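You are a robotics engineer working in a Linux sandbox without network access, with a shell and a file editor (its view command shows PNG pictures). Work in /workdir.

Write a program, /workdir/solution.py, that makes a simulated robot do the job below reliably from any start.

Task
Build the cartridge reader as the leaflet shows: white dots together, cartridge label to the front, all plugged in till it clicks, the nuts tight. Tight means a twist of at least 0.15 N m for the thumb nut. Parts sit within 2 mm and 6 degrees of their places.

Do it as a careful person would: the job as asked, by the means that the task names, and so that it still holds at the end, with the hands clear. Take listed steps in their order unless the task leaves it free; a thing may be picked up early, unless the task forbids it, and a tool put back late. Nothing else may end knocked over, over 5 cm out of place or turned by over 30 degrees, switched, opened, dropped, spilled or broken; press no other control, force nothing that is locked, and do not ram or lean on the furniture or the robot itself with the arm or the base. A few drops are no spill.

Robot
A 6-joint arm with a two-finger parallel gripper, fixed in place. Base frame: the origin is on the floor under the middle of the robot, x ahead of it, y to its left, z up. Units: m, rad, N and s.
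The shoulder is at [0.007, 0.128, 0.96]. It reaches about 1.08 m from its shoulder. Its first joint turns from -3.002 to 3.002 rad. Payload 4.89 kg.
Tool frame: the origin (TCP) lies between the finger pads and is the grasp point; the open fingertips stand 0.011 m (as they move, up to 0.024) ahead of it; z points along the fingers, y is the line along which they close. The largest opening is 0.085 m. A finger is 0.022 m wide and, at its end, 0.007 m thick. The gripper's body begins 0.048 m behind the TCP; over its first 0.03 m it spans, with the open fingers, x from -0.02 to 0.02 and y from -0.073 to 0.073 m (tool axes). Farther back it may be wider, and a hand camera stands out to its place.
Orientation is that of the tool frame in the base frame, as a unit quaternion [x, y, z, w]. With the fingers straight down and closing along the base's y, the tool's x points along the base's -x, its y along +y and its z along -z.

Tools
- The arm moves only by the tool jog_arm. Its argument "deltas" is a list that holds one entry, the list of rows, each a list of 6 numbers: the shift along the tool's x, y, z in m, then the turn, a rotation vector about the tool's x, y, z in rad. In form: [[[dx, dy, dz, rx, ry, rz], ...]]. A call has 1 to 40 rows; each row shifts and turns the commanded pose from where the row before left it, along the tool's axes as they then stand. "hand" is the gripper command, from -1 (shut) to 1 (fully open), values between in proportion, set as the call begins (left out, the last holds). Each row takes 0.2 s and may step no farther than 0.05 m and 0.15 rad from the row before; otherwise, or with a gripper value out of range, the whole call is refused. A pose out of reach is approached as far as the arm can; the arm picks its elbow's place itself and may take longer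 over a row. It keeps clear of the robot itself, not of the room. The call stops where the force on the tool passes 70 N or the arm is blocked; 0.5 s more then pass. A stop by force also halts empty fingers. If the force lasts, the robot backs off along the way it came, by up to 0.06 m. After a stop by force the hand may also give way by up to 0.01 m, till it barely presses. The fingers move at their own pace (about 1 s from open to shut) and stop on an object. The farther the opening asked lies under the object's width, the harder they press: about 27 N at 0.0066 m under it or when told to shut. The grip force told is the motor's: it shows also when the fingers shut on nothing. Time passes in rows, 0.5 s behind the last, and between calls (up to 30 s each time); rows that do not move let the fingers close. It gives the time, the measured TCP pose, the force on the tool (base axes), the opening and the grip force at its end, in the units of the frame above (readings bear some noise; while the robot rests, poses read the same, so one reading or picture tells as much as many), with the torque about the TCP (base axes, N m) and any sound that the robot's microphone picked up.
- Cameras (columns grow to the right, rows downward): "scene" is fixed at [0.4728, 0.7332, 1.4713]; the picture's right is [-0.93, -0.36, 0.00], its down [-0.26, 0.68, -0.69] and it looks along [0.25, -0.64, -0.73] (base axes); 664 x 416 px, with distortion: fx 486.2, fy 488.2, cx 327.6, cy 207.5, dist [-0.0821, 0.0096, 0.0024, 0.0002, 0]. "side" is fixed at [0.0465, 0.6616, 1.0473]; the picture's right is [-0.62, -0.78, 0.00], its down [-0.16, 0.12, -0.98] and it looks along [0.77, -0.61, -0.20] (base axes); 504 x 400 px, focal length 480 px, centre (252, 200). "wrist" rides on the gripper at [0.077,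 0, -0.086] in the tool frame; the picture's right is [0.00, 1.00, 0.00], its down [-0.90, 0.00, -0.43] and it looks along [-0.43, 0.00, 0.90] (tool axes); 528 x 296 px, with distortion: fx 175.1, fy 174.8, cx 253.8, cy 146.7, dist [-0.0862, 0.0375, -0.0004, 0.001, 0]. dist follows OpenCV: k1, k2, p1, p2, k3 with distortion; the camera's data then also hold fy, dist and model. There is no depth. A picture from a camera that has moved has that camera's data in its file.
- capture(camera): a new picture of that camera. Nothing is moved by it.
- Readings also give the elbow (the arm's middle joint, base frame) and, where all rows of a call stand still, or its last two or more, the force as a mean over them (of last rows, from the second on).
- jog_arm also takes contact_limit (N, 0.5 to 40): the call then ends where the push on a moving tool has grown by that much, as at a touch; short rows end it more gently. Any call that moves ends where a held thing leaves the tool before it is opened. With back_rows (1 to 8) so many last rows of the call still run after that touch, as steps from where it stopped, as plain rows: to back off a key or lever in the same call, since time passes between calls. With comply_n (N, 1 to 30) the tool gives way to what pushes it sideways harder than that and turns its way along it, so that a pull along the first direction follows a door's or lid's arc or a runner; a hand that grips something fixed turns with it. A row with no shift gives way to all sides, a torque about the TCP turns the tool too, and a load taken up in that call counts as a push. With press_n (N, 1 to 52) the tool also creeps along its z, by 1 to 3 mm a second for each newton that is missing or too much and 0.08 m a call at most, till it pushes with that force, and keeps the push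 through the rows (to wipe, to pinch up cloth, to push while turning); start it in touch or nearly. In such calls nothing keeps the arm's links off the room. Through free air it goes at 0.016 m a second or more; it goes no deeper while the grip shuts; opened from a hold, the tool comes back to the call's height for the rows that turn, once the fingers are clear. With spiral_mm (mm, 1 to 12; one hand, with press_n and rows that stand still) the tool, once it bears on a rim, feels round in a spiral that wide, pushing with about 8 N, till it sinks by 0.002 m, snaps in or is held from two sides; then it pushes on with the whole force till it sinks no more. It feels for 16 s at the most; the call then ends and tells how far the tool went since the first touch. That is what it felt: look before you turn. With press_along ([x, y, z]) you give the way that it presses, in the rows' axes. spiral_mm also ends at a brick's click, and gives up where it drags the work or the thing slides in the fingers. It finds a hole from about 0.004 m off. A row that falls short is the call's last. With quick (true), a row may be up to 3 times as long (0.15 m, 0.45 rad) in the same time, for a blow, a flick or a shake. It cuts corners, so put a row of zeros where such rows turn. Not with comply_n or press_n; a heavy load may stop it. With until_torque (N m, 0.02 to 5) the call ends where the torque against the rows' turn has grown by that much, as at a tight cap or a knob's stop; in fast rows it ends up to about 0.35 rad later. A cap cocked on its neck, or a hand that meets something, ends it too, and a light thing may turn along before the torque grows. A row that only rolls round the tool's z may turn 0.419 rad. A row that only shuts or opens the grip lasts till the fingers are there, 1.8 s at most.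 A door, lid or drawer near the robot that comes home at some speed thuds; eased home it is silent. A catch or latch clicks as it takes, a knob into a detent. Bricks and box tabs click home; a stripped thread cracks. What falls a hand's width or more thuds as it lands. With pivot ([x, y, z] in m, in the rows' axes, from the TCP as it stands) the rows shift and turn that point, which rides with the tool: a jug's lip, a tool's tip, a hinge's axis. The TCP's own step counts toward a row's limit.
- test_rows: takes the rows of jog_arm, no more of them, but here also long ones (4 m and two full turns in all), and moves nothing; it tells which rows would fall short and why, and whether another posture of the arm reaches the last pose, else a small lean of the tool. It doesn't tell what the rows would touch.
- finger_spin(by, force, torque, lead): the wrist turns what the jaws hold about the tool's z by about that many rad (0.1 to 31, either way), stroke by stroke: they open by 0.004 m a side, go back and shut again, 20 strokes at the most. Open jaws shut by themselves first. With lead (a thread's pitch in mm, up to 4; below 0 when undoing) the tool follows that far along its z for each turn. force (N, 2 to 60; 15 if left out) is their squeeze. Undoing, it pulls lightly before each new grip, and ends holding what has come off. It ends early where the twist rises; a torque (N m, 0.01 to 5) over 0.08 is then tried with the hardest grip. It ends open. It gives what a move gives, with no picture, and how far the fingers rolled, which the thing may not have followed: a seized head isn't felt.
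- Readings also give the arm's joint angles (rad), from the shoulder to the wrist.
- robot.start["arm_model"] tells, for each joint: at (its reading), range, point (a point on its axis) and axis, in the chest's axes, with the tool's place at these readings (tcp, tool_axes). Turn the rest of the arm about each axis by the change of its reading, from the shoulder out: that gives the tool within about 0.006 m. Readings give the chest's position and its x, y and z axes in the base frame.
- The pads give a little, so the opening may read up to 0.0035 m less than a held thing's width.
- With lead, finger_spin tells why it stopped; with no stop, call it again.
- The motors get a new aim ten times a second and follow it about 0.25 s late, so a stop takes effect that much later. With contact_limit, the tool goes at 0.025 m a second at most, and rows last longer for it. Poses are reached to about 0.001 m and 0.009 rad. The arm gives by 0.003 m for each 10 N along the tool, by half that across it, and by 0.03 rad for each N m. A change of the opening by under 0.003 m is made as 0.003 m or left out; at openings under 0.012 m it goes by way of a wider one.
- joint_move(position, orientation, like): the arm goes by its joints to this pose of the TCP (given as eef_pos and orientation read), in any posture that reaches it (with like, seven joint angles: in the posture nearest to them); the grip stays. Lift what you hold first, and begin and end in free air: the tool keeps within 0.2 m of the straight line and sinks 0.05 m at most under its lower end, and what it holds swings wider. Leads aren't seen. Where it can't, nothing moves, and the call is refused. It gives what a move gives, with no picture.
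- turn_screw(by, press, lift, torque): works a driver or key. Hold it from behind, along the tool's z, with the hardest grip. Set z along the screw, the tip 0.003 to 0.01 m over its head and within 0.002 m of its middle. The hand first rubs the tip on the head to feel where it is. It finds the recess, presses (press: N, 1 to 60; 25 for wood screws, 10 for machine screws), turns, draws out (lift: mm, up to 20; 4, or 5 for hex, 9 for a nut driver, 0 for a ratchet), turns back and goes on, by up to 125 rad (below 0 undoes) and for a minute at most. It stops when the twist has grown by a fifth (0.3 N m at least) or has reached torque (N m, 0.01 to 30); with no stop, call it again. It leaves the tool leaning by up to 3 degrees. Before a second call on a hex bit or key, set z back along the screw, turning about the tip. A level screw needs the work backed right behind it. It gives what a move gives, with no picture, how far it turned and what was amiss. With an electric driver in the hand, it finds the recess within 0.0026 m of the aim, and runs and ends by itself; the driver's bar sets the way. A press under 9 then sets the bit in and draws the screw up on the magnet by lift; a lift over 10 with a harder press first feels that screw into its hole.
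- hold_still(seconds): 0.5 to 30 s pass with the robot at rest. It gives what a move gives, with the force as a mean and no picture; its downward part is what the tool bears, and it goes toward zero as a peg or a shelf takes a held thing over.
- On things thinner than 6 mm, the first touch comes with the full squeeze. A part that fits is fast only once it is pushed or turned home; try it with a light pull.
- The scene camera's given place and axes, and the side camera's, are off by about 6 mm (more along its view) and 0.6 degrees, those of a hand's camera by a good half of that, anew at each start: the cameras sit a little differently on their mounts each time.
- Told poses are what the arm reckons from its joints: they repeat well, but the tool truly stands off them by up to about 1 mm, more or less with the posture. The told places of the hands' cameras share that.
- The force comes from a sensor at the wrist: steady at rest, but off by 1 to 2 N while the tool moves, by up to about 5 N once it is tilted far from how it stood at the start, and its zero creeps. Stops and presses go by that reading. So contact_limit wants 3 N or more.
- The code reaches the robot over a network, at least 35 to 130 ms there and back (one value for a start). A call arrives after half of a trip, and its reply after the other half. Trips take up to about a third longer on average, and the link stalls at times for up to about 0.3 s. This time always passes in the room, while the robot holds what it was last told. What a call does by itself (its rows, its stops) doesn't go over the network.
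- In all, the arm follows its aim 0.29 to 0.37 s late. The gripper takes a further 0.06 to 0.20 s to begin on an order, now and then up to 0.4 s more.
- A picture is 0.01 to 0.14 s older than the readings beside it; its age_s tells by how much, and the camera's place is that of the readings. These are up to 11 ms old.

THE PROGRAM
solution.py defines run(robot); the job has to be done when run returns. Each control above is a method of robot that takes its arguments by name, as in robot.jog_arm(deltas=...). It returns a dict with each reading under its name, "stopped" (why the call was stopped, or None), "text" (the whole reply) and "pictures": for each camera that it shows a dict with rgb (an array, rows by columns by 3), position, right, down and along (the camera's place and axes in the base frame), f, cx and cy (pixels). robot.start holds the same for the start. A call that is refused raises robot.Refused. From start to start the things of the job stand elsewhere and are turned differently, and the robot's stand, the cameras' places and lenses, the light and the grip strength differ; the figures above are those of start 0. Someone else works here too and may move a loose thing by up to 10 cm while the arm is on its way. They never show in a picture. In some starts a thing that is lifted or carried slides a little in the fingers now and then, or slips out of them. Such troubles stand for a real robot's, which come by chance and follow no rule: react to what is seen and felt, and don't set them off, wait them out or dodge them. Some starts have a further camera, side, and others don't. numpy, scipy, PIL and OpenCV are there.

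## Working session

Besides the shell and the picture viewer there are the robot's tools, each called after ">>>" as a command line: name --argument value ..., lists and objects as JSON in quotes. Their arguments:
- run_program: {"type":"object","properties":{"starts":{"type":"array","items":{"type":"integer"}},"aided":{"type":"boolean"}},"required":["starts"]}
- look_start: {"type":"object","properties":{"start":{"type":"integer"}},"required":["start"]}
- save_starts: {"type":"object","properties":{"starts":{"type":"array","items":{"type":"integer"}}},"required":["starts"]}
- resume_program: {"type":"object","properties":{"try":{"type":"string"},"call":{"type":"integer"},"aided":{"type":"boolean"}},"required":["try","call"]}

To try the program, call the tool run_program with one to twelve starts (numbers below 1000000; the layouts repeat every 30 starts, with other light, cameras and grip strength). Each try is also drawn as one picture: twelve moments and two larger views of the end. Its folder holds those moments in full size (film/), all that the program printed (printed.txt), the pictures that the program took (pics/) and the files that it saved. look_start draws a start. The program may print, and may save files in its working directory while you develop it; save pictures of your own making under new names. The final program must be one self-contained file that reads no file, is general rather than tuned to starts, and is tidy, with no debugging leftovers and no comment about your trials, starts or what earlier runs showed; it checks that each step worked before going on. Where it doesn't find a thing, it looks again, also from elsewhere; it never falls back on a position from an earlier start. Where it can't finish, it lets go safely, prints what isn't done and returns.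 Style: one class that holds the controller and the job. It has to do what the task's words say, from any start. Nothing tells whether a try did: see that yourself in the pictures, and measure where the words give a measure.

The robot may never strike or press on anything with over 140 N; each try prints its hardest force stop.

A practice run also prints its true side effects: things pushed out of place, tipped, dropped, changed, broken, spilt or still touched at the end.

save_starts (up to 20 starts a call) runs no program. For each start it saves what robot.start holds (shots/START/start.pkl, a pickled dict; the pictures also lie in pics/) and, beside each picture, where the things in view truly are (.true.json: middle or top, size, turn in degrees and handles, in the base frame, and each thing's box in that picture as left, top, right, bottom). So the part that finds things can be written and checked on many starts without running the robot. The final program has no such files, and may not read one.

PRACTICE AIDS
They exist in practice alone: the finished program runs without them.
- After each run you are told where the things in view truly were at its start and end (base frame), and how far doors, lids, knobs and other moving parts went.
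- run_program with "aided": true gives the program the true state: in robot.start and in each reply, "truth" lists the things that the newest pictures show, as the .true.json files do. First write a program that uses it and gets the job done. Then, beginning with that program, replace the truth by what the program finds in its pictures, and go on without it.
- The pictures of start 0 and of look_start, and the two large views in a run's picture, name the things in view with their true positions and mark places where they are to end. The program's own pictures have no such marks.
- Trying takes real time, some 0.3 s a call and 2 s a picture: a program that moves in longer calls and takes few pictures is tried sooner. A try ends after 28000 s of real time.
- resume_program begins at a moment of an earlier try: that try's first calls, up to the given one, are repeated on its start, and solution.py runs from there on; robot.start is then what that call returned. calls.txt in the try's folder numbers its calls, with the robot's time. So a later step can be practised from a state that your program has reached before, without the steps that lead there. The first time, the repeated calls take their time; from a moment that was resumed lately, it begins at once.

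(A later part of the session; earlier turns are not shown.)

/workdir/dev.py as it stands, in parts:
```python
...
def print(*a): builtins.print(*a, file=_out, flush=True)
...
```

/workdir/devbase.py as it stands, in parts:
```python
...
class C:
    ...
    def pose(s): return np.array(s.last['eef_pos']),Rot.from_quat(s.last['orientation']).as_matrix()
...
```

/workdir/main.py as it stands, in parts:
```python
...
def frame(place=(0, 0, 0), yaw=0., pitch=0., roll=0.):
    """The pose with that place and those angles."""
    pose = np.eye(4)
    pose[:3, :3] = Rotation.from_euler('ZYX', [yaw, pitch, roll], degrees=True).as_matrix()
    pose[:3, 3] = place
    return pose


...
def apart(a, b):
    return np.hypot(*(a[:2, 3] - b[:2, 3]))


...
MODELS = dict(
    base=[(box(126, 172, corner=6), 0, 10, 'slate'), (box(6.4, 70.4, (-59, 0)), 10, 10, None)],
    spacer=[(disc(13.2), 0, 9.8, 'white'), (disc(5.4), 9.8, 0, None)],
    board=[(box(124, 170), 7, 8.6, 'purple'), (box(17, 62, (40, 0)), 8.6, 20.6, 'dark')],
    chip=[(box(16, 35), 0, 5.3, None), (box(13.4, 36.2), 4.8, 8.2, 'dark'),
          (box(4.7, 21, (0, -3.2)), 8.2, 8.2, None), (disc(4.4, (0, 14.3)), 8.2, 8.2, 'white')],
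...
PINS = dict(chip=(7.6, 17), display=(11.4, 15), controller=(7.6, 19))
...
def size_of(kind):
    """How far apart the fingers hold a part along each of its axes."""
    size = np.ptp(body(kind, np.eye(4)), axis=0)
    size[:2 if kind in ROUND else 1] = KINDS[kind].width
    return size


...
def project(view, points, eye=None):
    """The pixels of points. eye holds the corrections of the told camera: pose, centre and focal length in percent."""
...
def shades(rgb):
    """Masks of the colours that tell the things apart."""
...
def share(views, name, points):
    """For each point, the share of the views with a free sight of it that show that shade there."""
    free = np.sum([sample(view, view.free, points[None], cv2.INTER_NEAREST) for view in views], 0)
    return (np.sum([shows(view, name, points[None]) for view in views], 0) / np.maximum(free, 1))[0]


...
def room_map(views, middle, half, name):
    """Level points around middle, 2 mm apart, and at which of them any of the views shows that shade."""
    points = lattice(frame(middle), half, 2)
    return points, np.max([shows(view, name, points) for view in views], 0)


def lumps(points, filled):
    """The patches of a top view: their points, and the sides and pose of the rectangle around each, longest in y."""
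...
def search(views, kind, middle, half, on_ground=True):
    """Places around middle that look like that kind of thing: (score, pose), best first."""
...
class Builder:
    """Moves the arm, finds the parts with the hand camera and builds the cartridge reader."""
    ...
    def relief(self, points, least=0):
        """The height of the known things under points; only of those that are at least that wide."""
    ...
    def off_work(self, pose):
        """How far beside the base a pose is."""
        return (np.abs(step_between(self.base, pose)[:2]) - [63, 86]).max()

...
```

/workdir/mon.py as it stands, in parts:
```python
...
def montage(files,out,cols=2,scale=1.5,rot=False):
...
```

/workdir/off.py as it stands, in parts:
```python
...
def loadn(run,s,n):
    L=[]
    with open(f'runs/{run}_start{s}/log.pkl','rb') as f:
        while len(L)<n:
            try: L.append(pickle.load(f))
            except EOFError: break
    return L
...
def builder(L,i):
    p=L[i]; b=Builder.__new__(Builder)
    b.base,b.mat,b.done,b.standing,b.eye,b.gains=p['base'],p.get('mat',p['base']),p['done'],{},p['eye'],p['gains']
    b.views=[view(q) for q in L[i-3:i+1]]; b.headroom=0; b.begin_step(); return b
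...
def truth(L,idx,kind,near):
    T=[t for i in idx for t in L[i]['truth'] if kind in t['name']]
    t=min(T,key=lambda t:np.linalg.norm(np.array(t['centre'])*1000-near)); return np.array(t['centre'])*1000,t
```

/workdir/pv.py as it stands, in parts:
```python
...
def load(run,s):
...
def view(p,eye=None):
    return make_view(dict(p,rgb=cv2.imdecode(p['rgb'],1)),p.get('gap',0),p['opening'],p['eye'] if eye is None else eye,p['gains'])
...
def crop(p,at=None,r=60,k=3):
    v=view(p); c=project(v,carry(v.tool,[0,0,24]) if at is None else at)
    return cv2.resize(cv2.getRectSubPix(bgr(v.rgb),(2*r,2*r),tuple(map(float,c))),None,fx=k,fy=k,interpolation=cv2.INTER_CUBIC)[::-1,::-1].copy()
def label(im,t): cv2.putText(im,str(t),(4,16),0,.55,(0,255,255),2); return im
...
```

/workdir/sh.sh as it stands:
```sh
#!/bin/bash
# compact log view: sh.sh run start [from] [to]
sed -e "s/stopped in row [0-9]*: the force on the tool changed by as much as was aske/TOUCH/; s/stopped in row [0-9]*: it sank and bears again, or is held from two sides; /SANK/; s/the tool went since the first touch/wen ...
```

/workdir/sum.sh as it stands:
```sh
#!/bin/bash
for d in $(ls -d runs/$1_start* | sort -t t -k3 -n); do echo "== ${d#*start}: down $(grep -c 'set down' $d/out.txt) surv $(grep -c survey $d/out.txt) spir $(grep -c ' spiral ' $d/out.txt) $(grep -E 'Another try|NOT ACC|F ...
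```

```bash
cd /workdir; ./sum.sh 040 | cut -c1-900; cat runs/040_start122/out.txt; grep -h -E "RECHECK" runs/040_start11[35678]/out.txt | cut -c1-260
```

```text
== 110: down 13 surv 45 spir 2 chip: injected drop.|NA inf|chip: the fingers met something.|NA inf|chip: the fingers met something.|NA inf|chip: the fingers met something.|NA inf|chip: the grip missed it.|NA inf|Not finished (going on): the chip wasn't found|display: it slipped out of the fingers.|NA inf|display: the grip missed it.|NA inf|display: the grip missed it.|NA inf|display: the grip missed it.|NA inf|display: the grip missed it.|NA inf|display: the grip missed it.|NA inf|Not finished (going on): the display wasn't found|cover: injected drop.|NA inf|FINISHED|
== 113: down 6 surv 1 spir 0 spacer: injected drop.|NA inf|spacer: it slipped out of the fingers.|NA inf|display: injected drop.|NA inf|nut: it slipped out of the fingers.|NA inf|FINISHED|
== 115: down 5 surv 1 spir 0 spacer: injected drop.|NA inf|knob: injected drop.|NA inf|FINISHED|
== 116: down 5 surv 1 spir 0 board: injected drop.|NA inf|display: injected drop.|NA inf|FINISHED|
== 117: down 6 surv 1 spir 0 controller: injected drop.|NA inf|cover: injected drop.|NA inf|FINISHED|
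== 118: down 6 surv 2 spir 0 spacer: injected drop.|NA inf|spacer: the grip missed it.|NA inf|chip: it slipped out of the fingers.|NA inf|controller: injected drop.|NA inf|FINISHED|
== 119: down 4 surv 1 spir 0 display: injected drop.|NA inf|cartridge: injected drop.|NA inf|FINISHED|
== 120: down 4 surv 1 spir 0 nut: injected drop.|NA inf|nut: it slipped out of the fingers.|NA inf|cartridge: it slipped out of the fingers.|NA inf|FINISHED|
== 121: down 9 surv 3 spir 0 spacer: it slipped out of the fingers.|nut: injected drop.|NA inf|knob: injected drop.|NA inf|cartridge: it sits askew in the fingers.|NA inf|FINISHED|
== 122: down 0 surv 5 spir 0 Traceback (most recent call last):|
== 123: down 5 surv 1 spir 1 display: injected drop.|NA inf|cover: injected drop.|NA inf|FINISHED|
== 124: down 9 surv 2 spir 1 chip: injected drop.|NA inf|cover: it slipped out of the fingers.|NA inf|nut: injected drop.|NA inf|nut: it slipped out of the fingers.|NA inf|FINISHED|
== step 0 after call 0 time 0 cpu 1
3 p2 survey
Traceback (most recent call last):
  File "solution.py", line 1700, in build
    step()
    ~~~~^^
  File "solution.py", line 1537, in prepare
    self.survey()
    ~~~~~~~~~~~^^
  File "solution.py", line 1632, in survey
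    print('%.0f p%d survey' % (self.reply['time'], self.shots)); super().survey()
                                                                 ~~~~~~~~~~~~~~^^
  File "solution.py", line 870, in survey
    self.list_standing()
    ~~~~~~~~~~~~~~~~~~^^
  File "solution.py", line 876, in list_standing
    for pose in self.sightings(self.overview, kind, self.base[:3, 3], (220, 460))[:1]}
                ~~~~~~~~~~~~~~^^^^^^^^^^^^^^^^^^^^^^^^^^^^^^^^^^^^^^^^^^^^^^^^^^^
  File "solution.py", line 996, in sightings
    return self.on_edge(views, middle, half) if kind == 'cartridge' and not found else found
           ~~~~~~~~~~~~^^^^^^^^^^^^^^^^^^^^^
  File "solution.py", line 1000, in on_edge
    found = [pair for level in (self.base[2, 3], self.relief(self.base[:3, 3], 100))
                                                 ~~~~~~~~~~~^^^^^^^^^^^^^^^^^^^^^^^
  File "solution.py", line 882, in relief
    height = np.full(points.shape[:-1], self.mat[2, 3] - 4)
                                        ~~~~~~~~^^^^^^
TypeError: 'NoneType' object is not subscriptable

RECHECK 10 0.08 [(0, -97.0), (0.1, -98.0), (0.14, -99.0), (0.15, -100.0), (0.19, -101.0), (0.19, -102.0), (0.18, -102.0), (0.16, -103.0), (0.18, -103.0), (0.11, -104.0), (0.16, -104.0), (0.12, -104.0), (0.12, -105.0), (0.05, -105.0), (0.06, -105.0), (0.11, -10
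RECHECK 11 0.07 [(0, 46.0), (0.09, 45.0), (0.12, 45.0), (0.1, 45.0), (0.12, 44.0), (0.06, 44.0), (0.11, 44.0), (0.03, 43.0), (0.06, 43.0), (0.02, 43.0), (0.05, 43.0), (0.02, 43.0), (0.0, 43.0), (-0.03, 43.0), (-0.02, 43.0), (-0.02, 43.0), (-0.05, 43.0)]
RECHECK 12 -0.02 [(0, -119.0), (0.16, -119.0), (0.17, -120.0), (0.22, -121.0), (0.25, -122.0), (0.21, -123.0), (0.26, -124.0), (0.28, -126.0), (0.32, -127.0)]
RECHECK 13 0.15 [(0, -115.0), (0.07, -116.0), (0.03, -117.0), (0.1, -119.0), (0.08, -120.0), (0.2, -121.0), (0.17, -122.0), (0.16, -124.0), (0.16, -124.0), (0.19, -125.0), (0.21, -125.0), (0.17, -126.0), (0.2, -126.0), (0.2, -127.0), (0.13, -127.0), (0.13, -12
RECHECK 10 0.07 [(0, -107.0), (0.15, -108.0), (0.14, -108.0), (0.15, -110.0), (0.13, -110.0), (0.18, -111.0), (0.18, -111.0), (0.18, -112.0), (0.14, -112.0), (0.17, -112.0), (0.18, -113.0), (0.12, -113.0), (0.12, -113.0), (0.16, -114.0), (0.15, -114.0), (0.13,
RECHECK 11 0.07 [(0, 20.0), (0.08, 20.0), (0.17, 19.0), (0.23, 18.0), (0.23, 17.0), (0.25, 16.0), (0.28, 15.0), (0.26, 14.0), (0.23, 13.0), (0.3, 12.0)]
RECHECK 12 0.03 [(0, -129.0), (0.21, -129.0), (0.18, -130.0), (0.22, -131.0), (0.22, -132.0), (0.27, -133.0), (0.19, -134.0), (0.22, -135.0), (0.28, -136.0), (0.25, -138.0), (0.29, -138.0), (0.28, -139.0), (0.25, -139.0), (0.26, -139.0), (0.21, -140.0), (0.21,
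RECHECK 13 -0.06 [(0, 89.0), (0.1, 89.0), (0.17, 89.0), (0.23, 89.0), (0.31, 89.0)]
RECHECK 10 0.11 [(0, -101.0), (0.15, -102.0), (0.06, -102.0), (0.17, -102.0), (0.13, -103.0), (0.13, -103.0), (0.12, -104.0), (0.12, -104.0), (0.1, -104.0), (0.09, -105.0), (0.09, -105.0), (0.08, -105.0), (0.02, -105.0), (0.05, -105.0), (0.03, -105.0), (0.04, 
RECHECK 11 -0.05 [(0, -33.0), (0.13, -33.0), (0.11, -33.0), (0.07, -33.0), (0.03, -33.0), (0.03, -33.0), (0.01, -33.0), (0.01, -33.0), (0.12, -33.0), (0.22, -33.0), (0.23, -33.0), (0.26, -34.0), (0.35, -34.0)]
RECHECK 12 0.11 [(0, 152.0), (0.15, 151.0), (0.1, 150.0), (0.17, 148.0), (0.17, 147.0), (0.14, 146.0), (0.18, 145.0), (0.21, 143.0), (0.22, 142.0), (0.2, 141.0), (0.18, 141.0), (0.16, 140.0), (0.19, 140.0), (0.18, 140.0), (0.16, 139.0), (0.17, 139.0), (0.12, 1
RECHECK 13 -0.05 [(0, -134.0), (0.07, -134.0), (0.03, -134.0), (0.03, -134.0), (0.0, -134.0), (-0.01, -134.0), (0.07, -134.0), (0.17, -134.0), (0.2, -134.0), (0.21, -134.0), (0.26, -135.0), (0.31, -136.0)]
RECHECK 10 -0.01 [(0, -134.0), (0.12, -134.0), (0.06, -134.0), (0.13, -134.0), (0.08, -134.0), (0.06, -134.0), (0.05, -134.0), (0.04, -134.0), (0.03, -134.0), (0.0, -134.0), (-0.02, -134.0), (-0.04, -134.0), (0.03, -134.0), (0.11, -134.0), (0.17, -134.0), (0.2
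RECHECK 11 0.09 [(0, -108.0), (0.14, -109.0), (0.15, -110.0), (0.14, -112.0), (0.11, -113.0), (0.24, -115.0), (0.12, -116.0), (0.16, -116.0), (0.2, -116.0), (0.16, -117.0), (0.12, -117.0), (0.14, -118.0), (0.15, -118.0), (0.18, -118.0), (0.12, -119.0), (0.1, -
RECHECK 12 0.12 [(0, -81.0), (0.09, -82.0), (0.15, -83.0), (0.15, -84.0), (0.19, -85.0), (0.19, -87.0), (0.19, -87.0), (0.23, -89.0), (0.23, -90.0), (0.23, -91.0), (0.2, -92.0), (0.15, -92.0), (0.13, -93.0), (0.13, -93.0), (0.15, -93.0), (0.14, -94.0), (0.17, 
RECHECK 13 0.09 [(0, -130.0), (0.17, -130.0), (0.17, -132.0), (0.21, -133.0), (0.23, -134.0), (0.19, -135.0), (0.14, -137.0), (0.16, -138.0), (0.27, -139.0), (0.33, -140.0)]
RECHECK 10 0.13 [(0, -90.0), (0.1, -91.0), (0.09, -91.0), (0.06, -92.0), (0.09, -92.0), (0.05, -93.0), (0.04, -93.0), (0.04, -93.0), (-0.02, -93.0), (0.0, -94.0), (0.04, -94.0), (-0.01, -94.0), (-0.02, -94.0), (-0.05, -94.0), (-0.04, -94.0), (-0.07, -94.0), (-
RECHECK 11 -0.07 [(0, -106.0), (0.06, -106.0), (0.18, -106.0), (0.2, -106.0), (0.29, -106.0), (0.27, -107.0), (0.24, -109.0), (0.31, -110.0)]
RECHECK 12 0.0 [(0, -131.0), (0.1, -131.0), (0.07, -131.0), (0.06, -131.0), (-0.01, -131.0), (0.0, -131.0), (-0.01, -131.0), (-0.05, -131.0), (-0.09, -130.0), (-0.03, -130.0), (0.06, -130.0), (0.12, -130.0), (0.18, -131.0), (0.17, -132.0), (0.17, -133.0), (0.2
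RECHECK 13 0.11 [(0, -22.0), (0.15, -23.0), (0.15, -24.0), (0.13, -26.0), (0.14, -27.0), (0.26, -28.0), (0.16, -29.0), (0.19, -31.0), (0.19, -32.0), (0.21, -33.0), (0.28, -34.0), (0.22, -35.0), (0.2, -35.0), (0.19, -36.0), (0.26, -36.0), (0.22, -36.0), (0.15, 
```

```bash
cd /workdir && grep -h RECHECK runs/038_*/out.txt | cut -c1-170 | grep "0.3 " ; ./sh.sh 040 110 | sed -n '/step 7/,/step 9/p' | grep -v -E "survey|track base|edge cart" | head -90
```

```text
RECHECK 0.3 ['fingers rolled: 0.0', 'strokes: 2', 'stopped: the twist at the wrist rose to the torque asked for']
RECHECK 0.3 ['fingers rolled: 0.995', 'strokes: 1']
RECHECK 0.3 ['fingers rolled: 0.0', 'strokes: 2', 'stopped: the twist at the wrist rose to the torque asked for']
RECHECK 0.3 ['fingers rolled: 0.0', 'strokes: 2', 'stopped: the twist at the wrist rose to the torque asked for']
RECHECK 0.3 ['fingers rolled: 0.0', 'strokes: 2', 'stopped: the twist at the wrist rose to the torque asked for']
RECHECK 0.3 ['fingers rolled: 0.0', 'strokes: 2', 'stopped: the twist at the wrist rose to the torque asked for']
RECHECK 0.3 ['fingers rolled: 0.017', 'strokes: 2', 'stopped: the twist at the wrist rose to the torque asked for']
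RECHECK 0.3 ['fingers rolled: 0.017', 'strokes: 2', 'stopped: the twist at the wrist rose to the torque asked for']
RECHECK 0.3 ['fingers rolled: 0.0', 'strokes: 2', 'stopped: the twist at the wrist rose to the torque asked for']
RECHECK 0.3 ['fingers rolled: 0.017', 'strokes: 2', 'stopped: the twist at the wrist rose to the torque asked for']
RECHECK 0.3 ['fingers rolled: 0.0', 'strokes: 2', 'stopped: the twist at the wrist rose to the torque asked for']
RECHECK 0.3 ['fingers rolled: 0.017', 'strokes: 2', 'stopped: the twist at the wrist rose to the torque asked for']
== step 7 after call 404 time 611 cpu 62
679 p146 found chip [603.8 410.9 749.6] yaw -157.2 tilt 0.0 | err [-21.2 98.9 -2.4] yaw -11 true tilt 91
 686 #452 {lim: 6} [604.1 411.2 779.9] [-0.1, 0.3, 1.1] [-0.05, -0.01, -0.02] w26.4 ['stopped in row 14: the force on the tool changed by as much as was ask']
Another try at the chip: the fingers met something.
 NOT ACCEPTED inf [(array([ 9., 43., 26.]), -90.0, 0), (array([-59., 129., 8.]), 124.0, 91)]
719 p156 lump chip [ 595.6 -181.2 747.1] yaw 180.0 tilt 0.0 | err [ -97.4 -408.2 -22.9] yaw -180 true tilt 0 20 28 0.26 1.5
729 p160 lump chip [519.8 404.8 747.1] yaw 175.6 tilt 0.0 | err [-105.2 92.8 -4.9] yaw -38 true tilt 91 16 43 0.16 -0.3
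851 p202 found chip [626.2 311.6 749.9] yaw 33.8 tilt 0.0 | err [ 1.2 -0.4 -2.1] yaw 180 true tilt 91
861 p202 gripped chip [626.2 311.6 749.9] yaw 33.8 tilt 0.0 | err [ 1.2 -0.4 -2.1] yaw 180 true tilt 91 7.9 16.0 [ -0. 0. 0. 0. -0. 180.]
 868 #578 {lim: 4} [656.4 332.1 773.8] [-0.1, 0.7, 1.1] [-0.09, -0.01, 0.01] w7.9 ['TOUCH']
868 p202 set down chip [656.2 331.8 748.1] yaw 33.8 tilt 0.0 | err [31.2 19.8 -3.9] yaw 180 true tilt 91
884 p206 lump chip [752.2 236.8 747.1] yaw 180.0 tilt 0.0 | err [ 59.2 9.8 -22.9] yaw -180 true tilt 0 6 28 0.16 0.1
1006 p248 found chip [658.2 333.1 749.8] yaw 33.5 tilt 0.0 | err [ 1.2 0.1 -2.2] yaw -180 true tilt 91
1020 p248 gripped chip [658.2 333.1 749.8] yaw 33.5 tilt 0.0 | err [ 1.2 0.1 -2.2] yaw -180 true tilt 91 7.9 16.0 [ -0. 0. 0. 0. 0. 180.]
 1027 #686 {lim: 4} [624.7 312.3 773.4] [0.1, 0.4, 0.7] [-0.03, -0.03, 0.0] w7.9 ['TOUCH']
1027 p248 set down chip [624. 312.6 748.1] yaw 33.5 tilt 0.0 | err [-33. -20.4 -3.9] yaw -179 true tilt 91
1145 p286 found chip [626.4 313.7 749.7] yaw -146.1 tilt 0.0 | err [ 0.4 -0.3 -2.3] yaw 1 true tilt 91
1154 p286 gripped chip [626.4 313.7 749.7] yaw -146.1 tilt 0.0 | err [ 0.4 -0.3 -2.3] yaw 1 true tilt 91 7.9 16.0 [-0. -0. 0. -0. 0. 0.]
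 1162 #778 {lim: 4} [655.9 338.6 773.3] [-0.3, 0.4, 1.2] [-0.04, -0.05, 0.02] w7.9 ['TOUCH']
1162 p286 set down chip [655.8 338.3 748.1] yaw -146.1 tilt 0.0 | err [29.8 24.3 -3.9] yaw 1 true tilt 91
1280 p324 found chip [657.5 339.2 749.5] yaw 33.3 tilt 0.0 | err [ 0.5 0.2 -2.5] yaw 179 true tilt 91
1290 p324 gripped chip [657.5 339.2 749.5] yaw 33.3 tilt 0.0 | err [ 0.5 0.2 -2.5] yaw 179 true tilt 91 7.9 16.0 [ -0. 0. 0. 0. -0. 180.]
 1298 #870 {lim: 4} [629.5 311.8 774.1] [0.2, 0.6, 1.0] [-0.11, -0.01, 0.03] w7.9 ['TOUCH']
1298 p324 set down chip [629.1 311.5 748.1] yaw 33.3 tilt 0.0 | err [-27.9 -27.5 -3.9] yaw 179 true tilt 91
1301 p324 lump chip [ 595.6 -181.2 747.1] yaw 180.0 tilt 0.0 | err [ -97.4 -408.2 -22.9] yaw -180 true tilt 0 20 28 0.35 0.7
1427 p366 found chip [593. 425.5 747.7] yaw 127.4 tilt 0.0 | err [-37. 112.5 -4.3] yaw -86 true tilt 91
 1437 #963 {lim: 6} [593.3 425.3 777.8] [0.0, 0.9, 2.0] [-0.11, -0.04, 0.0] w46.4 ['stopped in row 15: the force on the tool changed by as much as was ask']
Another try at the chip: the fingers met something.
 NOT ACCEPTED inf [(array([ 9., 43., 26.]), -90.0, 0), (array([-54., 130., 8.]), 123.0, 91)]
1552 p404 lump chip [519.9 407.4 747.1] yaw 175.6 tilt 0.0 | err [-110.1 94.4 -4.9] yaw -37 true tilt 91 17 42 0.17 0.4
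1602 p422 found chip [598.2 406.7 749.3] yaw -130.0 tilt 0.0 | err [-31.8 93.7 -2.7] yaw 17 true tilt 91
1612 p422 gripped chip [598.2 406.7 749.3] yaw -130.0 tilt 0.0 | err [-31.8 93.7 -2.7] yaw 17 true tilt 91 19.9 16.0 [ 0. 0. 0. -0. 0. 0.]
Another try at the chip: the grip missed it.
 NOT ACCEPTED inf [(array([ 9., 43., 26.]), -90.0, 0), (array([-54., 130., 8.]), 123.0, 91)]
1763 p476 found chip [631.7 312.7 750. ] yaw 31.1 tilt 0.0 | err [ 1.7 -0.3 -2. ] yaw 178 true tilt 91
1773 p476 gripped chip [631.7 312.7 750. ] yaw 31.1 tilt 0.0 | err [ 1.7 -0.3 -2. ] yaw 178 true tilt 91 7.9 16.0 [ 0. 0. 0. 0. -0. 180.]
 1780 #1208 {lim: 4} [659.6 335. 773.5] [-0.6, 0.3, 1.0] [-0.02, -0.11, -0.04] w7.9 ['TOUCH']
1780 p476 set down chip [659.8 335. 748.1] yaw 31.1 tilt 0.0 | err [29.8 22. -3.9] yaw 178 true tilt 91
1900 p514 found chip [661.4 335.6 750.3] yaw 30.8 tilt 0.0 | err [ 0.4 -0.4 -1.7] yaw 180 true tilt 91
1909 p514 gripped chip [661.4 335.6 750.3] yaw 30.8 tilt 0.0 | err [ 0.4 -0.4 -1.7] yaw 180 true tilt 91 7.9 16.0 [ -0. 0. 0. 0. -0. 180.]
 1917 #1302 {lim: 4} [628.2 315.9 773.9] [-0.3, 0.1, 1.6] [0.02, -0.03, -0.01] w7.9 ['TOUCH']
1917 p514 set down chip [627.7 315.6 748.1] yaw 30.8 tilt 0.0 | err [-33.3 -20.4 -3.9] yaw 180 true tilt 91
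1933 p518 lump chip [520. 407.8 747.1] yaw 174.8 tilt 0.0 | err [-109. 90.8 -4.9] yaw -36 true tilt 91 17 43 0.17 0.2
2028 p554 found chip [630.5 317.4 750.7] yaw 30.7 tilt 0.0 | err [ 1.5 0.4 -1.3] yaw 180 true tilt 91
2038 p554 gripped chip [630.5 317.4 750.7] yaw 30.7 tilt 0.0 | err [ 1.5 0.4 -1.3] yaw 180 true tilt 91 7.9 16.0 [ -0. 0. 0. 0. -0. 180.]
 2046 #1399 {lim: 4} [663.1 329.5 775.9] [-0.4, 0.4, 1.2] [-0.06, -0.08, -0.04] w7.9 ['TOUCH']
2046 p554 set down chip [662.8 329.3 748.1] yaw 30.5 tilt 0.0 | err [33.8 12.3 -3.9] yaw 180 true tilt 91
2113 p574 lump chip [518.6 410.7 747.1] yaw 180.0 tilt 0.0 | err [-144.4 79.7 -4.9] yaw -30 true tilt 91 14 32 0.1 0.0
2173 p596 found chip [665.6 330.9 750.9] yaw 30.9 tilt 0.0 | err [ 2.6 -0.1 -1.1] yaw -179 true tilt 91
2182 p596 gripped chip [665.6 330.9 750.9] yaw 30.9 tilt 0.0 | err [ 2.6 -0.1 -1.1] yaw -179 true tilt 91 7.9 16.0 [ -0. 0. 0. 0. -0. 180.]
 2190 #1501 {lim: 4} [629. 310.8 775.4] [-0.1, 0.2, 1.2] [-0.01, -0.04, -0.02] w7.9 ['TOUCH']
2190 p596 set down chip [629.5 310.7 748.1] yaw 30.8 tilt 0.0 | err [-33.5 -20.3 -3.9] yaw -179 true tilt 91
2310 p634 found chip [630.9 312.1 750.1] yaw 30.5 tilt 0.0 | err [ 1.9 0.1 -1.9] yaw 179 true tilt 91
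2320 p634 gripped chip [630.9 312.1 750.1] yaw 30.5 tilt 0.0 | err [ 1.9 0.1 -1.9] yaw 179 true tilt 91 7.9 16.0 [ 0. 0. 0. 0. 0. 180.]
 2328 #1594 {lim: 4} [662.5 328. 773.5] [-0.1, 0.6, 1.4] [-0.05, -0.04, -0.03] w7.9 ['TOUCH']
2328 p634 set down chip [662.8 328.1 748.1] yaw 30.7 tilt 0.0 | err [33.8 16.1 -3.9] yaw 180 true tilt 91
Not finished (going on): the chip wasn't found
== step 8 after call 1677 time 2447 cpu 258
2457 p676 found display [595.4 408.6 749.9] yaw -130.4 tilt 0.0 | err [ 0.4 -1.4 -0.1] yaw 1 true tilt 0
2471 p676 gripped display [595.4 408.6 749.9] yaw -130.4 tilt 0.0 | err [ 0.4 -1.4 -0.1] yaw 1 true tilt 0 26.8 26.8 [0. 0. 0. 0. 0. 0.]
2471 p677 first display [0.4 0.8] True
 2480 #1695 {} [654.9 173.7 812.7] [-0.1, 0.1, 1.1] [0.01, -0.02, -0.04] w0.0 ['stopped in row 2: the held thing left the tool; the commanded pose is ']
Another try at the display: it slipped out of the fingers.
 NOT ACCEPTED inf [(array([-17., -3., 28.]), -87.0, 0)]
2499 p685 stray display [666.7 179.7 771.6] yaw 180.0 tilt 0.0 | err [-1.3 -1.3 -0.4] yaw 177 true tilt 0
2508 p685 gripped display [666.7 179.7 771.6] yaw 180.0 tilt 0.0 | err [-1.3 -1.3 -0.4] yaw 177 true tilt 0 19.9 26.8 [ 0. 0. -4. 0. -0. 180.]
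Another try at the display: the grip missed it.
 NOT ACCEPTED inf [(array([-18., -2., 28.]), -91.0, 0)]
2528 p693 stray display [665.7 179.9 771.6] yaw 180.0 tilt 0.0 | err [-1.3 -2.1 -0.4] yaw -179 true tilt 0
2537 p693 gripped display [665.7 179.9 771.6] yaw 180.0 tilt 0.0 | err [-1.3 -2.1 -0.4] yaw -179 true tilt 0 19.9 26.8 [ 4. 0. -4. 0. -0. 180.]
Another try at the display: the grip missed it.
 NOT ACCEPTED inf [(array([-20., -1., 28.]), -90.0, 0)]
2558 p701 stray display [664.7 179.6 771.6] yaw 180.0 tilt 0.0 | err [-0.3 -2.4 -0.4] yaw -180 true tilt 0
2567 p701 gripped display [664.7 179.6 771.6] yaw 180.0 tilt 0.0 | err [-0.3 -2.4 -0.4] yaw -180 true tilt 0 19.9 26.8 [ -4. 0. -4. 0. -0. 180.]
Another try at the display: the grip missed it.
 NOT ACCEPTED inf [(array([-19., -2., 28.]), -91.0, 0)]
2587 p709 stray display [664.6 179.8 771.6] yaw 180.0 tilt 0.0 | err [-1.4 -2.2 -0.4] yaw -179 true tilt 0
2596 p709 gripped display [664.6 179.8 771.6] yaw 180.0 tilt 0.0 | err [-1.4 -2.2 -0.4] yaw -179 true tilt 0 19.9 26.8 [ 8. 0. -4. 0. -0. 180.]
Another try at the display: the grip missed it.
 NOT ACCEPTED inf [(array([-20., -2., 28.]), -90.0, 0)]
2616 p717 stray display [663.7 179.7 771.6] yaw 180.0 tilt 0.0 | err [-1.3 -2.3 -0.4] yaw -180 true tilt 0
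2625 p717 gripped display [663.7 179.7 771.6] yaw 180.0 tilt 0.0 | err [-1.3 -2.3 -0.4] yaw -180 true tilt 0 19.9 26.8 [ 0. 0. -4. 0. -0. 180.]
Another try at the display: the grip missed it.
 NOT ACCEPTED inf [(array([-21., -1., 28.]), -90.0, 0)]
Not finished (going on): the display wasn't found
== step 9 after call 1896 time 2744 cpu 282
```

```bash
cd /workdir && export OPENBLAS_NUM_THREADS=1; cat > t63.py <<'E'
from off import *
L=loadn('040',110,330); kind='chip'; ims=[]
for i in (202,248):
    b=builder(L,i); at=L[i]['tool'][:3,3]
    c,t=truth(L,range(i-3,i+1),kind,at); print(c,t['yaw'],t['tilt'])
    print('upright',[(round(s,2),p[:2,3].round()) for s,p in search(b.views,kind,np.r_[at[:2],b.base[2,3]],(120,120))])
    points,bare=room_map(b.views,[*at[:2],b.mat[2,3]+3],120,'ground')
    for l in lumps(points,(bare==0)&(b.relief(points)<b.mat[2,3]+8)):
        print('  lump',(l.pose[:2,3]-c[:2]).round(),round(l.width),round(l.length),share(b.views,'dark',l.points).mean().round(2))
    ims+=[label(crop(p,c,30,6),i) for p in L[i-3:i+1]]
    for v in b.views:
        px=project(v,c); cut=lambda im: cv2.resize(cv2.getRectSubPix(im,(60,60),tuple(map(float,px))),None,fx=6,fy=6)[::-1,::-1].copy()
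        if i==202: ims+=[cut(np.uint8(np.dstack([v.shades['mat'],v.shades['table'],v.shades['dark']]))*255)]
montage(ims,'v/a.png',4,1)
E
python t63.py
```

```text
[625. 312. 752.] 124.0 91
upright [(0.3, array([627., 311.])), (0.3, array([602., 411.])), (0.29, array([629., 250.])), (0.26, array([679., 265.])), (0.21, array([587., 424.])), (0.21, array([627., 192.])), (0.2, array([637., 267.])), (0.19, array([524., 400.]))]
  lump [-106.   95.] 16 40 0.13
  lump [-28. 101.] 30 46 0.7
[657. 333. 752.] 123.0 91
upright [(0.3, array([659., 332.])), (0.28, array([640., 263.])), (0.27, array([594., 414.])), (0.26, array([669., 264.])), (0.25, array([720., 264.])), (0.22, array([746., 251.])), (0.18, array([595., 393.])), (0.18, array([698., 258.]))]
  lump [-60.  80.] 30 46 0.58
  lump [-0.  1.] 6 6 0.64
  lump [ 94. -93.] 8 26 0.58
```

View /workdir/v/a.png

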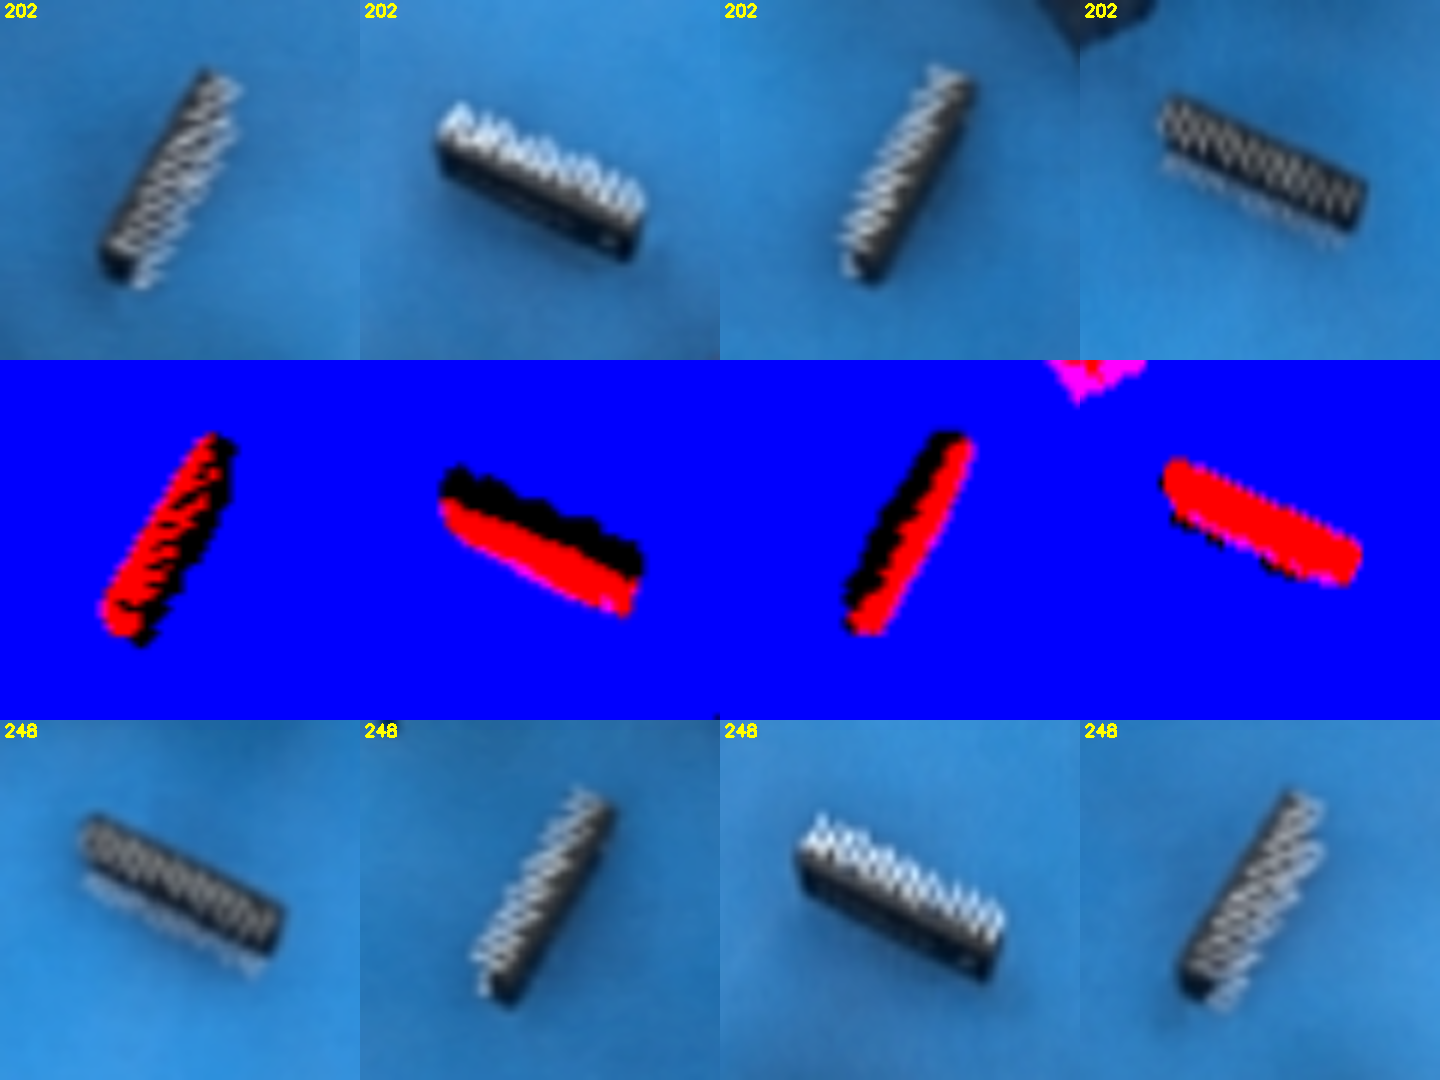

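```bash
cd /workdir && export OPENBLAS_NUM_THREADS=1; cat > t64.py <<'E'
from off import *
import glob,re
cases=[]
for d in sorted(glob.glob('runs/03[3-9]_start*')+glob.glob('runs/040_start*')):
    run,s=re.match(r'runs/(\d+)_start(\d+)',d).groups()
    try: L=load(run,s)
    except Exception as e: continue
    seen=[]; i=20
    while i<len(L)-5:
        p=L[i]
        if p['base'] is None or p.get('mat') is None: i+=1; continue
        h=[q['tool'][2,3]-p['base'][2,3] for q in L[i:i+6]]
        if all(abs(x-82)<2 for x in h[:4]) and all(apart(q['tool'],p['tool'])<3 and q['opening']>80 for q in L[i:i+4]): n=4
        elif all(abs(x-156)<2 for x in h): n=6
        else: i+=1; continue
        b=Builder.__new__(Builder); b.base=p['base']
        for kind in PINS:
            for t in {t['name']+str(t['centre']):t for q in L[i:i+n] for t in q['truth'] or [] if kind in t['name']}.values():
                c=np.array(t['centre'])*1000
                if t['tilt']>45 and b.off_work(frame(c))>8 and (n==6 or np.hypot(*(c-p['tool'][:3,3])[:2])<60):
                    key=(n,kind,round(t['tilt']/20))
                    if seen.count(key)<2:
                        seen.append(key); cases.append(dict(run=run,s=s,i=i,kind=kind,c=c,yaw=t['yaw'],tilt=t['tilt'],L=[dict(q,truth=None) for q in L[i:i+n]]))
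        i+=n
pickle.dump(cases,open('fallen.pkl','wb')); print(len(cases))
import collections; print(collections.Counter((len(c['L']),c['kind'],c['tilt']>135) for c in cases))
E
timeout 570 python t64.py
```

```text
83
Counter({(4, 'display', True): 24, (4, 'chip', True): 14, (4, 'controller', True): 11, (6, 'chip', True): 7, (4, 'controller', False): 7, (6, 'chip', False): 5, (4, 'chip', False): 5, (6, 'controller', True): 4, (6, 'display', True): 3, (6, 'controller', False): 3})
```

```bash
cd /workdir && export OPENBLAS_NUM_THREADS=1; cat > t65.py <<'E'
from off import *
C=pickle.load(open('fallen.pkl','rb'))
for c in sorted(C,key=lambda c:(c['tilt']>135,len(c['L']),c['kind'])):
    L=c['L']; b=builder(L,len(L)-1); b.views=[view(p) for p in L]; kind=c['kind']; row=[]
    for v in b.views: v.shades['g2']=cv2.erode(np.uint8(v.shades['ground']),np.ones((2,2),np.uint8)); v.shades['g3']=cv2.erode(np.uint8(v.shades['ground']),np.uint8([[0,1,0],[1,1,1],[0,1,0]]))
    colour=next(s[3] for s in MODELS[kind] if s[3])
    for name,z in (('ground',3),('ground',7),('g3',3),('g3',5)):
        points,bare=room_map(b.views,[*c['c'][:2],b.mat[2,3]+z],60,name)
        ls=[l for l in lumps(points,(bare==0)&(b.relief(points)<b.mat[2,3]+8)) if apart(l.pose,frame(c['c']))<12]
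        l=max(ls,key=lambda l:len(l.points),default=None)
        row.append('%2.0f x%2.0f c%.2f a%.2f'%(l.width,l.length,share(b.views,colour,l.points).mean(),4*share(b.views,colour,l.points).sum()/np.prod(size_of(kind)[:2])) if l else ' '*18)
    print(c['run'],c['s'].ljust(3),len(L),kind[:4],str(c['tilt']).ljust(3),' | '.join(row))
E
python t65.py
```

```text
035 62  4 chip 90                     |  6 x 6 c0.78 a0.05 |                    |  6 x10 c0.85 a0.09
035 65  4 chip 91  13 x28 c0.79 a0.36 | 13 x33 c0.84 a0.43 | 15 x35 c0.74 a0.49 | 15 x35 c0.77 a0.50
035 65  4 chip 91  14 x31 c0.78 a0.40 | 13 x31 c0.87 a0.41 | 15 x33 c0.74 a0.46 | 15 x33 c0.77 a0.47
040 110 4 chip 91  10 x12 c0.64 a0.10 | 11 x24 c0.58 a0.17 |                    |                   
040 110 4 chip 91   6 x 6 c0.81 a0.05 |  9 x25 c0.75 a0.20 |                    |                   
033 56  4 cont 83  14 x38 c0.27 a0.13 | 14 x43 c0.37 a0.19 | 15 x40 c0.32 a0.18 | 16 x45 c0.37 a0.24
033 56  4 cont 83  16 x41 c0.28 a0.15 | 15 x40 c0.30 a0.15 | 18 x45 c0.30 a0.21 | 18 x45 c0.31 a0.22
035 61  4 cont 83  11 x39 c0.46 a0.20 | 14 x42 c0.50 a0.26 | 13 x41 c0.43 a0.23 | 14 x43 c0.45 a0.26
035 68  4 cont 83  12 x25 c0.36 a0.09 | 12 x40 c0.46 a0.19 | 13 x42 c0.39 a0.18 | 14 x42 c0.41 a0.20
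035 70  4 cont 83  13 x39 c0.40 a0.18 | 13 x43 c0.42 a0.21 | 14 x42 c0.39 a0.21 | 15 x43 c0.40 a0.24
035 70  4 cont 83  11 x40 c0.48 a0.18 | 13 x40 c0.50 a0.25 | 13 x41 c0.45 a0.22 | 15 x42 c0.47 a0.26
037 87  4 cont 58  12 x14 c0.56 a0.09 | 10 x14 c0.48 a0.08 | 16 x20 c0.62 a0.22 | 16 x18 c0.66 a0.21
035 60  6 chip 91                     | 11 x32 c0.74 a0.28 |                    | 10 x32 c0.74 a0.29
035 62  6 chip 90   6 x16 c0.51 a0.08 | 10 x12 c0.48 a0.09 |                    |                   
035 65  6 chip 91  10 x20 c0.71 a0.18 | 14 x26 c0.70 a0.30 | 13 x39 c0.72 a0.41 | 15 x39 c0.73 a0.47
040 110 6 chip 91  11 x25 c0.59 a0.18 |                    |                    |                   
040 110 6 chip 91   8 x15 c0.98 a0.14 | 13 x24 c0.92 a0.35 | 11 x26 c0.90 a0.31 | 13 x34 c0.92 a0.46
033 56  6 cont 83  22 x40 c0.41 a0.31 | 24 x38 c0.38 a0.28 | 22 x44 c0.37 a0.35 | 24 x46 c0.37 a0.38
033 56  6 cont 83  20 x44 c0.43 a0.32 | 24 x38 c0.36 a0.25 | 22 x46 c0.38 a0.36 | 24 x48 c0.40 a0.40
035 68  6 cont 83  11 x25 c0.44 a0.10 | 13 x33 c0.44 a0.17 | 16 x43 c0.43 a0.24 | 18 x44 c0.41 a0.26
033 47  4 chip 180 15 x37 c0.99 a0.77 | 13 x32 c0.99 a0.56 | 18 x39 c0.93 a0.89 | 18 x38 c0.93 a0.83
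033 47  4 chip 180 15 x36 c0.99 a0.74 | 15 x33 c0.99 a0.60 | 17 x38 c0.94 a0.85 | 18 x38 c0.91 a0.84
033 59  4 chip 180 16 x36 c0.98 a0.77 | 13 x33 c0.99 a0.57 | 19 x39 c0.96 a0.94 | 18 x38 c0.97 a0.89
033 59  4 chip 180 17 x36 c0.99 a0.75 | 15 x34 c0.99 a0.62 | 19 x39 c0.97 a0.93 | 17 x38 c0.97 a0.87
035 63  4 chip 180 14 x34 c0.99 a0.81 | 12 x32 c0.99 a0.65 | 16 x36 c0.97 a0.84 | 16 x34 c0.95 a0.82
035 68  4 chip 161 15 x33 c1.00 a0.66 | 14 x35 c0.98 a0.65 | 17 x38 c0.96 a0.83 | 17 x38 c0.96 a0.84
039 103 4 chip 170 14 x36 c0.96 a0.59 | 16 x35 c0.96 a0.67 | 16 x36 c0.94 a0.73 | 18 x37 c0.94 a0.80
039 103 4 chip 180 16 x37 c0.96 a0.78 | 14 x32 c0.97 a0.60 | 18 x38 c0.87 a0.84 | 18 x38 c0.83 a0.78
039 114 4 chip 180 16 x36 c0.98 a0.79 | 13 x33 c0.98 a0.58 | 18 x39 c0.92 a0.88 | 18 x38 c0.89 a0.84
039 114 4 chip 180 15 x36 c0.99 a0.78 | 13 x34 c1.00 a0.61 | 18 x39 c0.96 a0.91 | 17 x38 c0.94 a0.87
040 118 4 chip 180 13 x36 c1.00 a0.71 | 14 x33 c0.99 a0.59 | 18 x39 c0.94 a0.88 | 18 x37 c0.94 a0.83
040 118 4 chip 180 15 x35 c1.00 a0.74 | 15 x32 c1.00 a0.55 | 18 x37 c0.97 a0.89 | 18 x37 c0.96 a0.83
040 124 4 chip 180 15 x35 c1.00 a0.78 | 13 x31 c1.00 a0.58 | 16 x36 c0.99 a0.92 | 16 x34 c0.99 a0.86
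040 124 4 chip 180 15 x35 c1.00 a0.79 | 13 x31 c1.00 a0.59 | 16 x38 c0.98 a0.94 | 18 x34 c0.98 a0.89
035 61  4 cont 175 18 x46 c0.95 a0.75 | 18 x42 c0.95 a0.71 | 20 x47 c0.88 a0.82 | 21 x46 c0.88 a0.82
035 65  4 cont 175 18 x45 c0.93 a0.72 | 17 x40 c0.94 a0.62 | 20 x48 c0.86 a0.79 | 20 x45 c0.85 a0.76
035 70  4 cont 175 17 x45 c0.98 a0.73 | 17 x42 c0.98 a0.69 | 19 x47 c0.91 a0.82 | 20 x46 c0.91 a0.82
035 70  4 cont 175 18 x46 c0.97 a0.73 | 17 x42 c0.98 a0.67 | 19 x48 c0.91 a0.82 | 20 x47 c0.89 a0.81
037 86  4 cont 175 18 x44 c0.92 a0.70 | 18 x40 c0.93 a0.61 | 20 x47 c0.84 a0.77 | 20 x46 c0.80 a0.74
037 89  4 cont 175 14 x44 c0.97 a0.70 | 16 x40 c0.96 a0.66 | 18 x44 c0.89 a0.82 | 18 x42 c0.88 a0.80
039 111 4 cont 175 18 x45 c0.93 a0.74 | 18 x41 c0.94 a0.67 | 20 x47 c0.89 a0.84 | 21 x46 c0.86 a0.81
039 111 4 cont 175 18 x45 c0.93 a0.73 | 18 x41 c0.93 a0.69 | 20 x47 c0.88 a0.83 | 21 x46 c0.86 a0.81
040 117 4 cont 170 14 x38 c0.90 a0.54 | 18 x36 c0.92 a0.62 | 18 x38 c0.84 a0.62 | 18 x38 c0.88 a0.70
040 117 4 cont 170 15 x37 c0.91 a0.53 | 18 x36 c0.92 a0.65 | 16 x38 c0.87 a0.60 | 18 x38 c0.88 a0.68
040 117 4 cont 175 18 x42 c0.94 a0.71 | 16 x40 c0.97 a0.67 | 18 x44 c0.91 a0.79 | 18 x44 c0.90 a0.77
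033 45  4 disp 180 31 x46 c0.76 a0.84 | 29 x44 c0.79 a0.79 | 33 x49 c0.69 a0.84 | 33 x49 c0.66 a0.81
035 61  4 disp 180 31 x47 c0.75 a0.86 | 29 x45 c0.81 a0.80 | 33 x49 c0.68 a0.86 | 33 x49 c0.69 a0.85
035 61  4 disp 180 31 x47 c0.78 a0.88 | 30 x45 c0.82 a0.83 | 33 x48 c0.69 a0.88 | 32 x48 c0.71 a0.87
035 63  4 disp 160 28 x47 c0.81 a0.81 | 30 x47 c0.78 a0.82 | 30 x49 c0.73 a0.83 | 31 x49 c0.71 a0.84
035 63  4 disp 180 30 x47 c0.79 a0.88 | 30 x45 c0.80 a0.84 | 33 x49 c0.69 a0.88 | 33 x49 c0.66 a0.84
035 63  4 disp 180 30 x46 c0.79 a0.87 | 29 x45 c0.79 a0.82 | 33 x48 c0.69 a0.87 | 33 x49 c0.68 a0.84
035 66  4 disp 180 31 x47 c0.75 a0.87 | 30 x46 c0.79 a0.83 | 34 x49 c0.67 a0.87 | 34 x49 c0.64 a0.84
035 66  4 disp 180 32 x47 c0.73 a0.85 | 29 x45 c0.83 a0.82 | 33 x49 c0.67 a0.85 | 33 x49 c0.69 a0.84
035 68  4 disp 180 31 x47 c0.79 a0.87 | 29 x46 c0.79 a0.82 | 33 x49 c0.69 a0.87 | 33 x49 c0.69 a0.85
035 68  4 disp 180 30 x47 c0.77 a0.86 | 29 x44 c0.83 a0.81 | 32 x48 c0.70 a0.86 | 33 x49 c0.68 a0.84
035 70  4 disp 170 30 x45 c0.80 a0.81 | 31 x45 c0.78 a0.83 | 32 x46 c0.75 a0.84 | 33 x46 c0.72 a0.84
035 70  4 disp 180 30 x46 c0.78 a0.87 | 29 x44 c0.81 a0.83 | 33 x48 c0.71 a0.87 | 33 x48 c0.70 a0.85
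035 70  4 disp 180 30 x46 c0.80 a0.87 | 29 x44 c0.82 a0.82 | 32 x48 c0.73 a0.87 | 32 x49 c0.69 a0.85
035 71  4 disp 180 31 x46 c0.76 a0.85 | 28 x44 c0.82 a0.79 |                    |                   
035 71  4 disp 180 31 x46 c0.78 a0.88 | 29 x44 c0.85 a0.83 |                    | 33 x48 c0.71 a0.86
036 67  4 disp 180 31 x46 c0.77 a0.85 | 29 x44 c0.83 a0.81 | 33 x48 c0.69 a0.85 | 32 x48 c0.71 a0.85
036 76  4 disp 180 30 x47 c0.78 a0.86 | 30 x44 c0.82 a0.82 | 32 x48 c0.69 a0.86 | 32 x49 c0.69 a0.85
039 103 4 disp 146 20 x48 c0.73 a0.58 | 20 x48 c0.76 a0.59 | 20 x48 c0.71 a0.59 | 20 x48 c0.73 a0.60
039 103 4 disp 146 20 x46 c0.75 a0.59 | 20 x48 c0.76 a0.58 | 20 x48 c0.71 a0.59 | 22 x48 c0.71 a0.59
039 103 4 disp 180 31 x48 c0.77 a0.88 | 30 x45 c0.82 a0.83 | 33 x49 c0.69 a0.88 | 33 x49 c0.69 a0.86
039 105 4 disp 180 31 x47 c0.77 a0.87 | 29 x44 c0.81 a0.81 | 34 x49 c0.68 a0.87 | 33 x49 c0.67 a0.84
039 108 4 disp 180 31 x47 c0.78 a0.89 | 29 x45 c0.83 a0.83 | 32 x48 c0.71 a0.89 | 33 x48 c0.70 a0.86
040 116 4 disp 180 32 x47 c0.77 a0.88 | 29 x45 c0.83 a0.82 | 34 x49 c0.69 a0.88 | 33 x48 c0.69 a0.86
040 123 4 disp 168 30 x46 c0.82 a0.86 | 27 x43 c0.85 a0.74 | 32 x48 c0.74 a0.87 | 31 x47 c0.76 a0.84
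033 47  6 chip 180 13 x35 c0.97 a0.56 | 13 x31 c0.96 a0.46 | 17 x39 c0.89 a0.77 | 19 x37 c0.83 a0.77
033 47  6 chip 180 14 x35 c1.00 a0.66 | 12 x34 c1.00 a0.56 | 17 x39 c0.94 a0.85 | 18 x38 c0.88 a0.82
033 59  6 chip 180 18 x39 c0.96 a0.74 | 14 x31 c0.98 a0.54 | 19 x41 c0.93 a0.93 | 22 x39 c0.88 a0.93
033 59  6 chip 180 16 x34 c0.97 a0.67 | 14 x34 c0.95 a0.59 | 20 x40 c0.93 a0.91 | 19 x39 c0.94 a0.91
039 103 6 chip 170 16 x34 c0.86 a0.55 | 18 x35 c0.88 a0.69 | 20 x36 c0.79 a0.73 | 21 x38 c0.73 a0.78
040 118 6 chip 180 13 x35 c0.94 a0.62 | 12 x26 c0.98 a0.33 | 18 x37 c0.85 a0.77 | 16 x35 c0.86 a0.67
040 124 6 chip 180 16 x34 c0.80 a0.61 | 10 x32 c0.76 a0.35 | 18 x39 c0.77 a0.78 | 16 x36 c0.74 a0.66
035 65  6 cont 175 16 x40 c0.91 a0.50 | 17 x37 c0.89 a0.54 | 19 x45 c0.81 a0.64 | 19 x45 c0.77 a0.67
035 66  6 cont 139  8 x18 c0.74 a0.11 |  6 x 8 c0.77 a0.04 | 12 x22 c0.68 a0.16 |  8 x22 c0.65 a0.13
037 86  6 cont 175                    |                    |  8 x10 c0.86 a0.08 | 19 x26 c0.75 a0.32
037 86  6 cont 175 15 x44 c0.98 a0.62 | 16 x42 c0.99 a0.63 | 19 x47 c0.88 a0.75 | 20 x46 c0.84 a0.78
033 45  6 disp 180 30 x47 c0.73 a0.80 | 31 x46 c0.76 a0.81 | 32 x49 c0.67 a0.80 | 33 x49 c0.64 a0.82
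033 45  6 disp 180 31 x46 c0.73 a0.80 | 31 x45 c0.74 a0.78 | 32 x50 c0.63 a0.80 | 34 x50 c0.60 a0.80
035 68  6 disp 180 31 x46 c0.73 a0.80 | 29 x43 c0.76 a0.74 | 32 x49 c0.65 a0.80 | 32 x49 c0.63 a0.79
```

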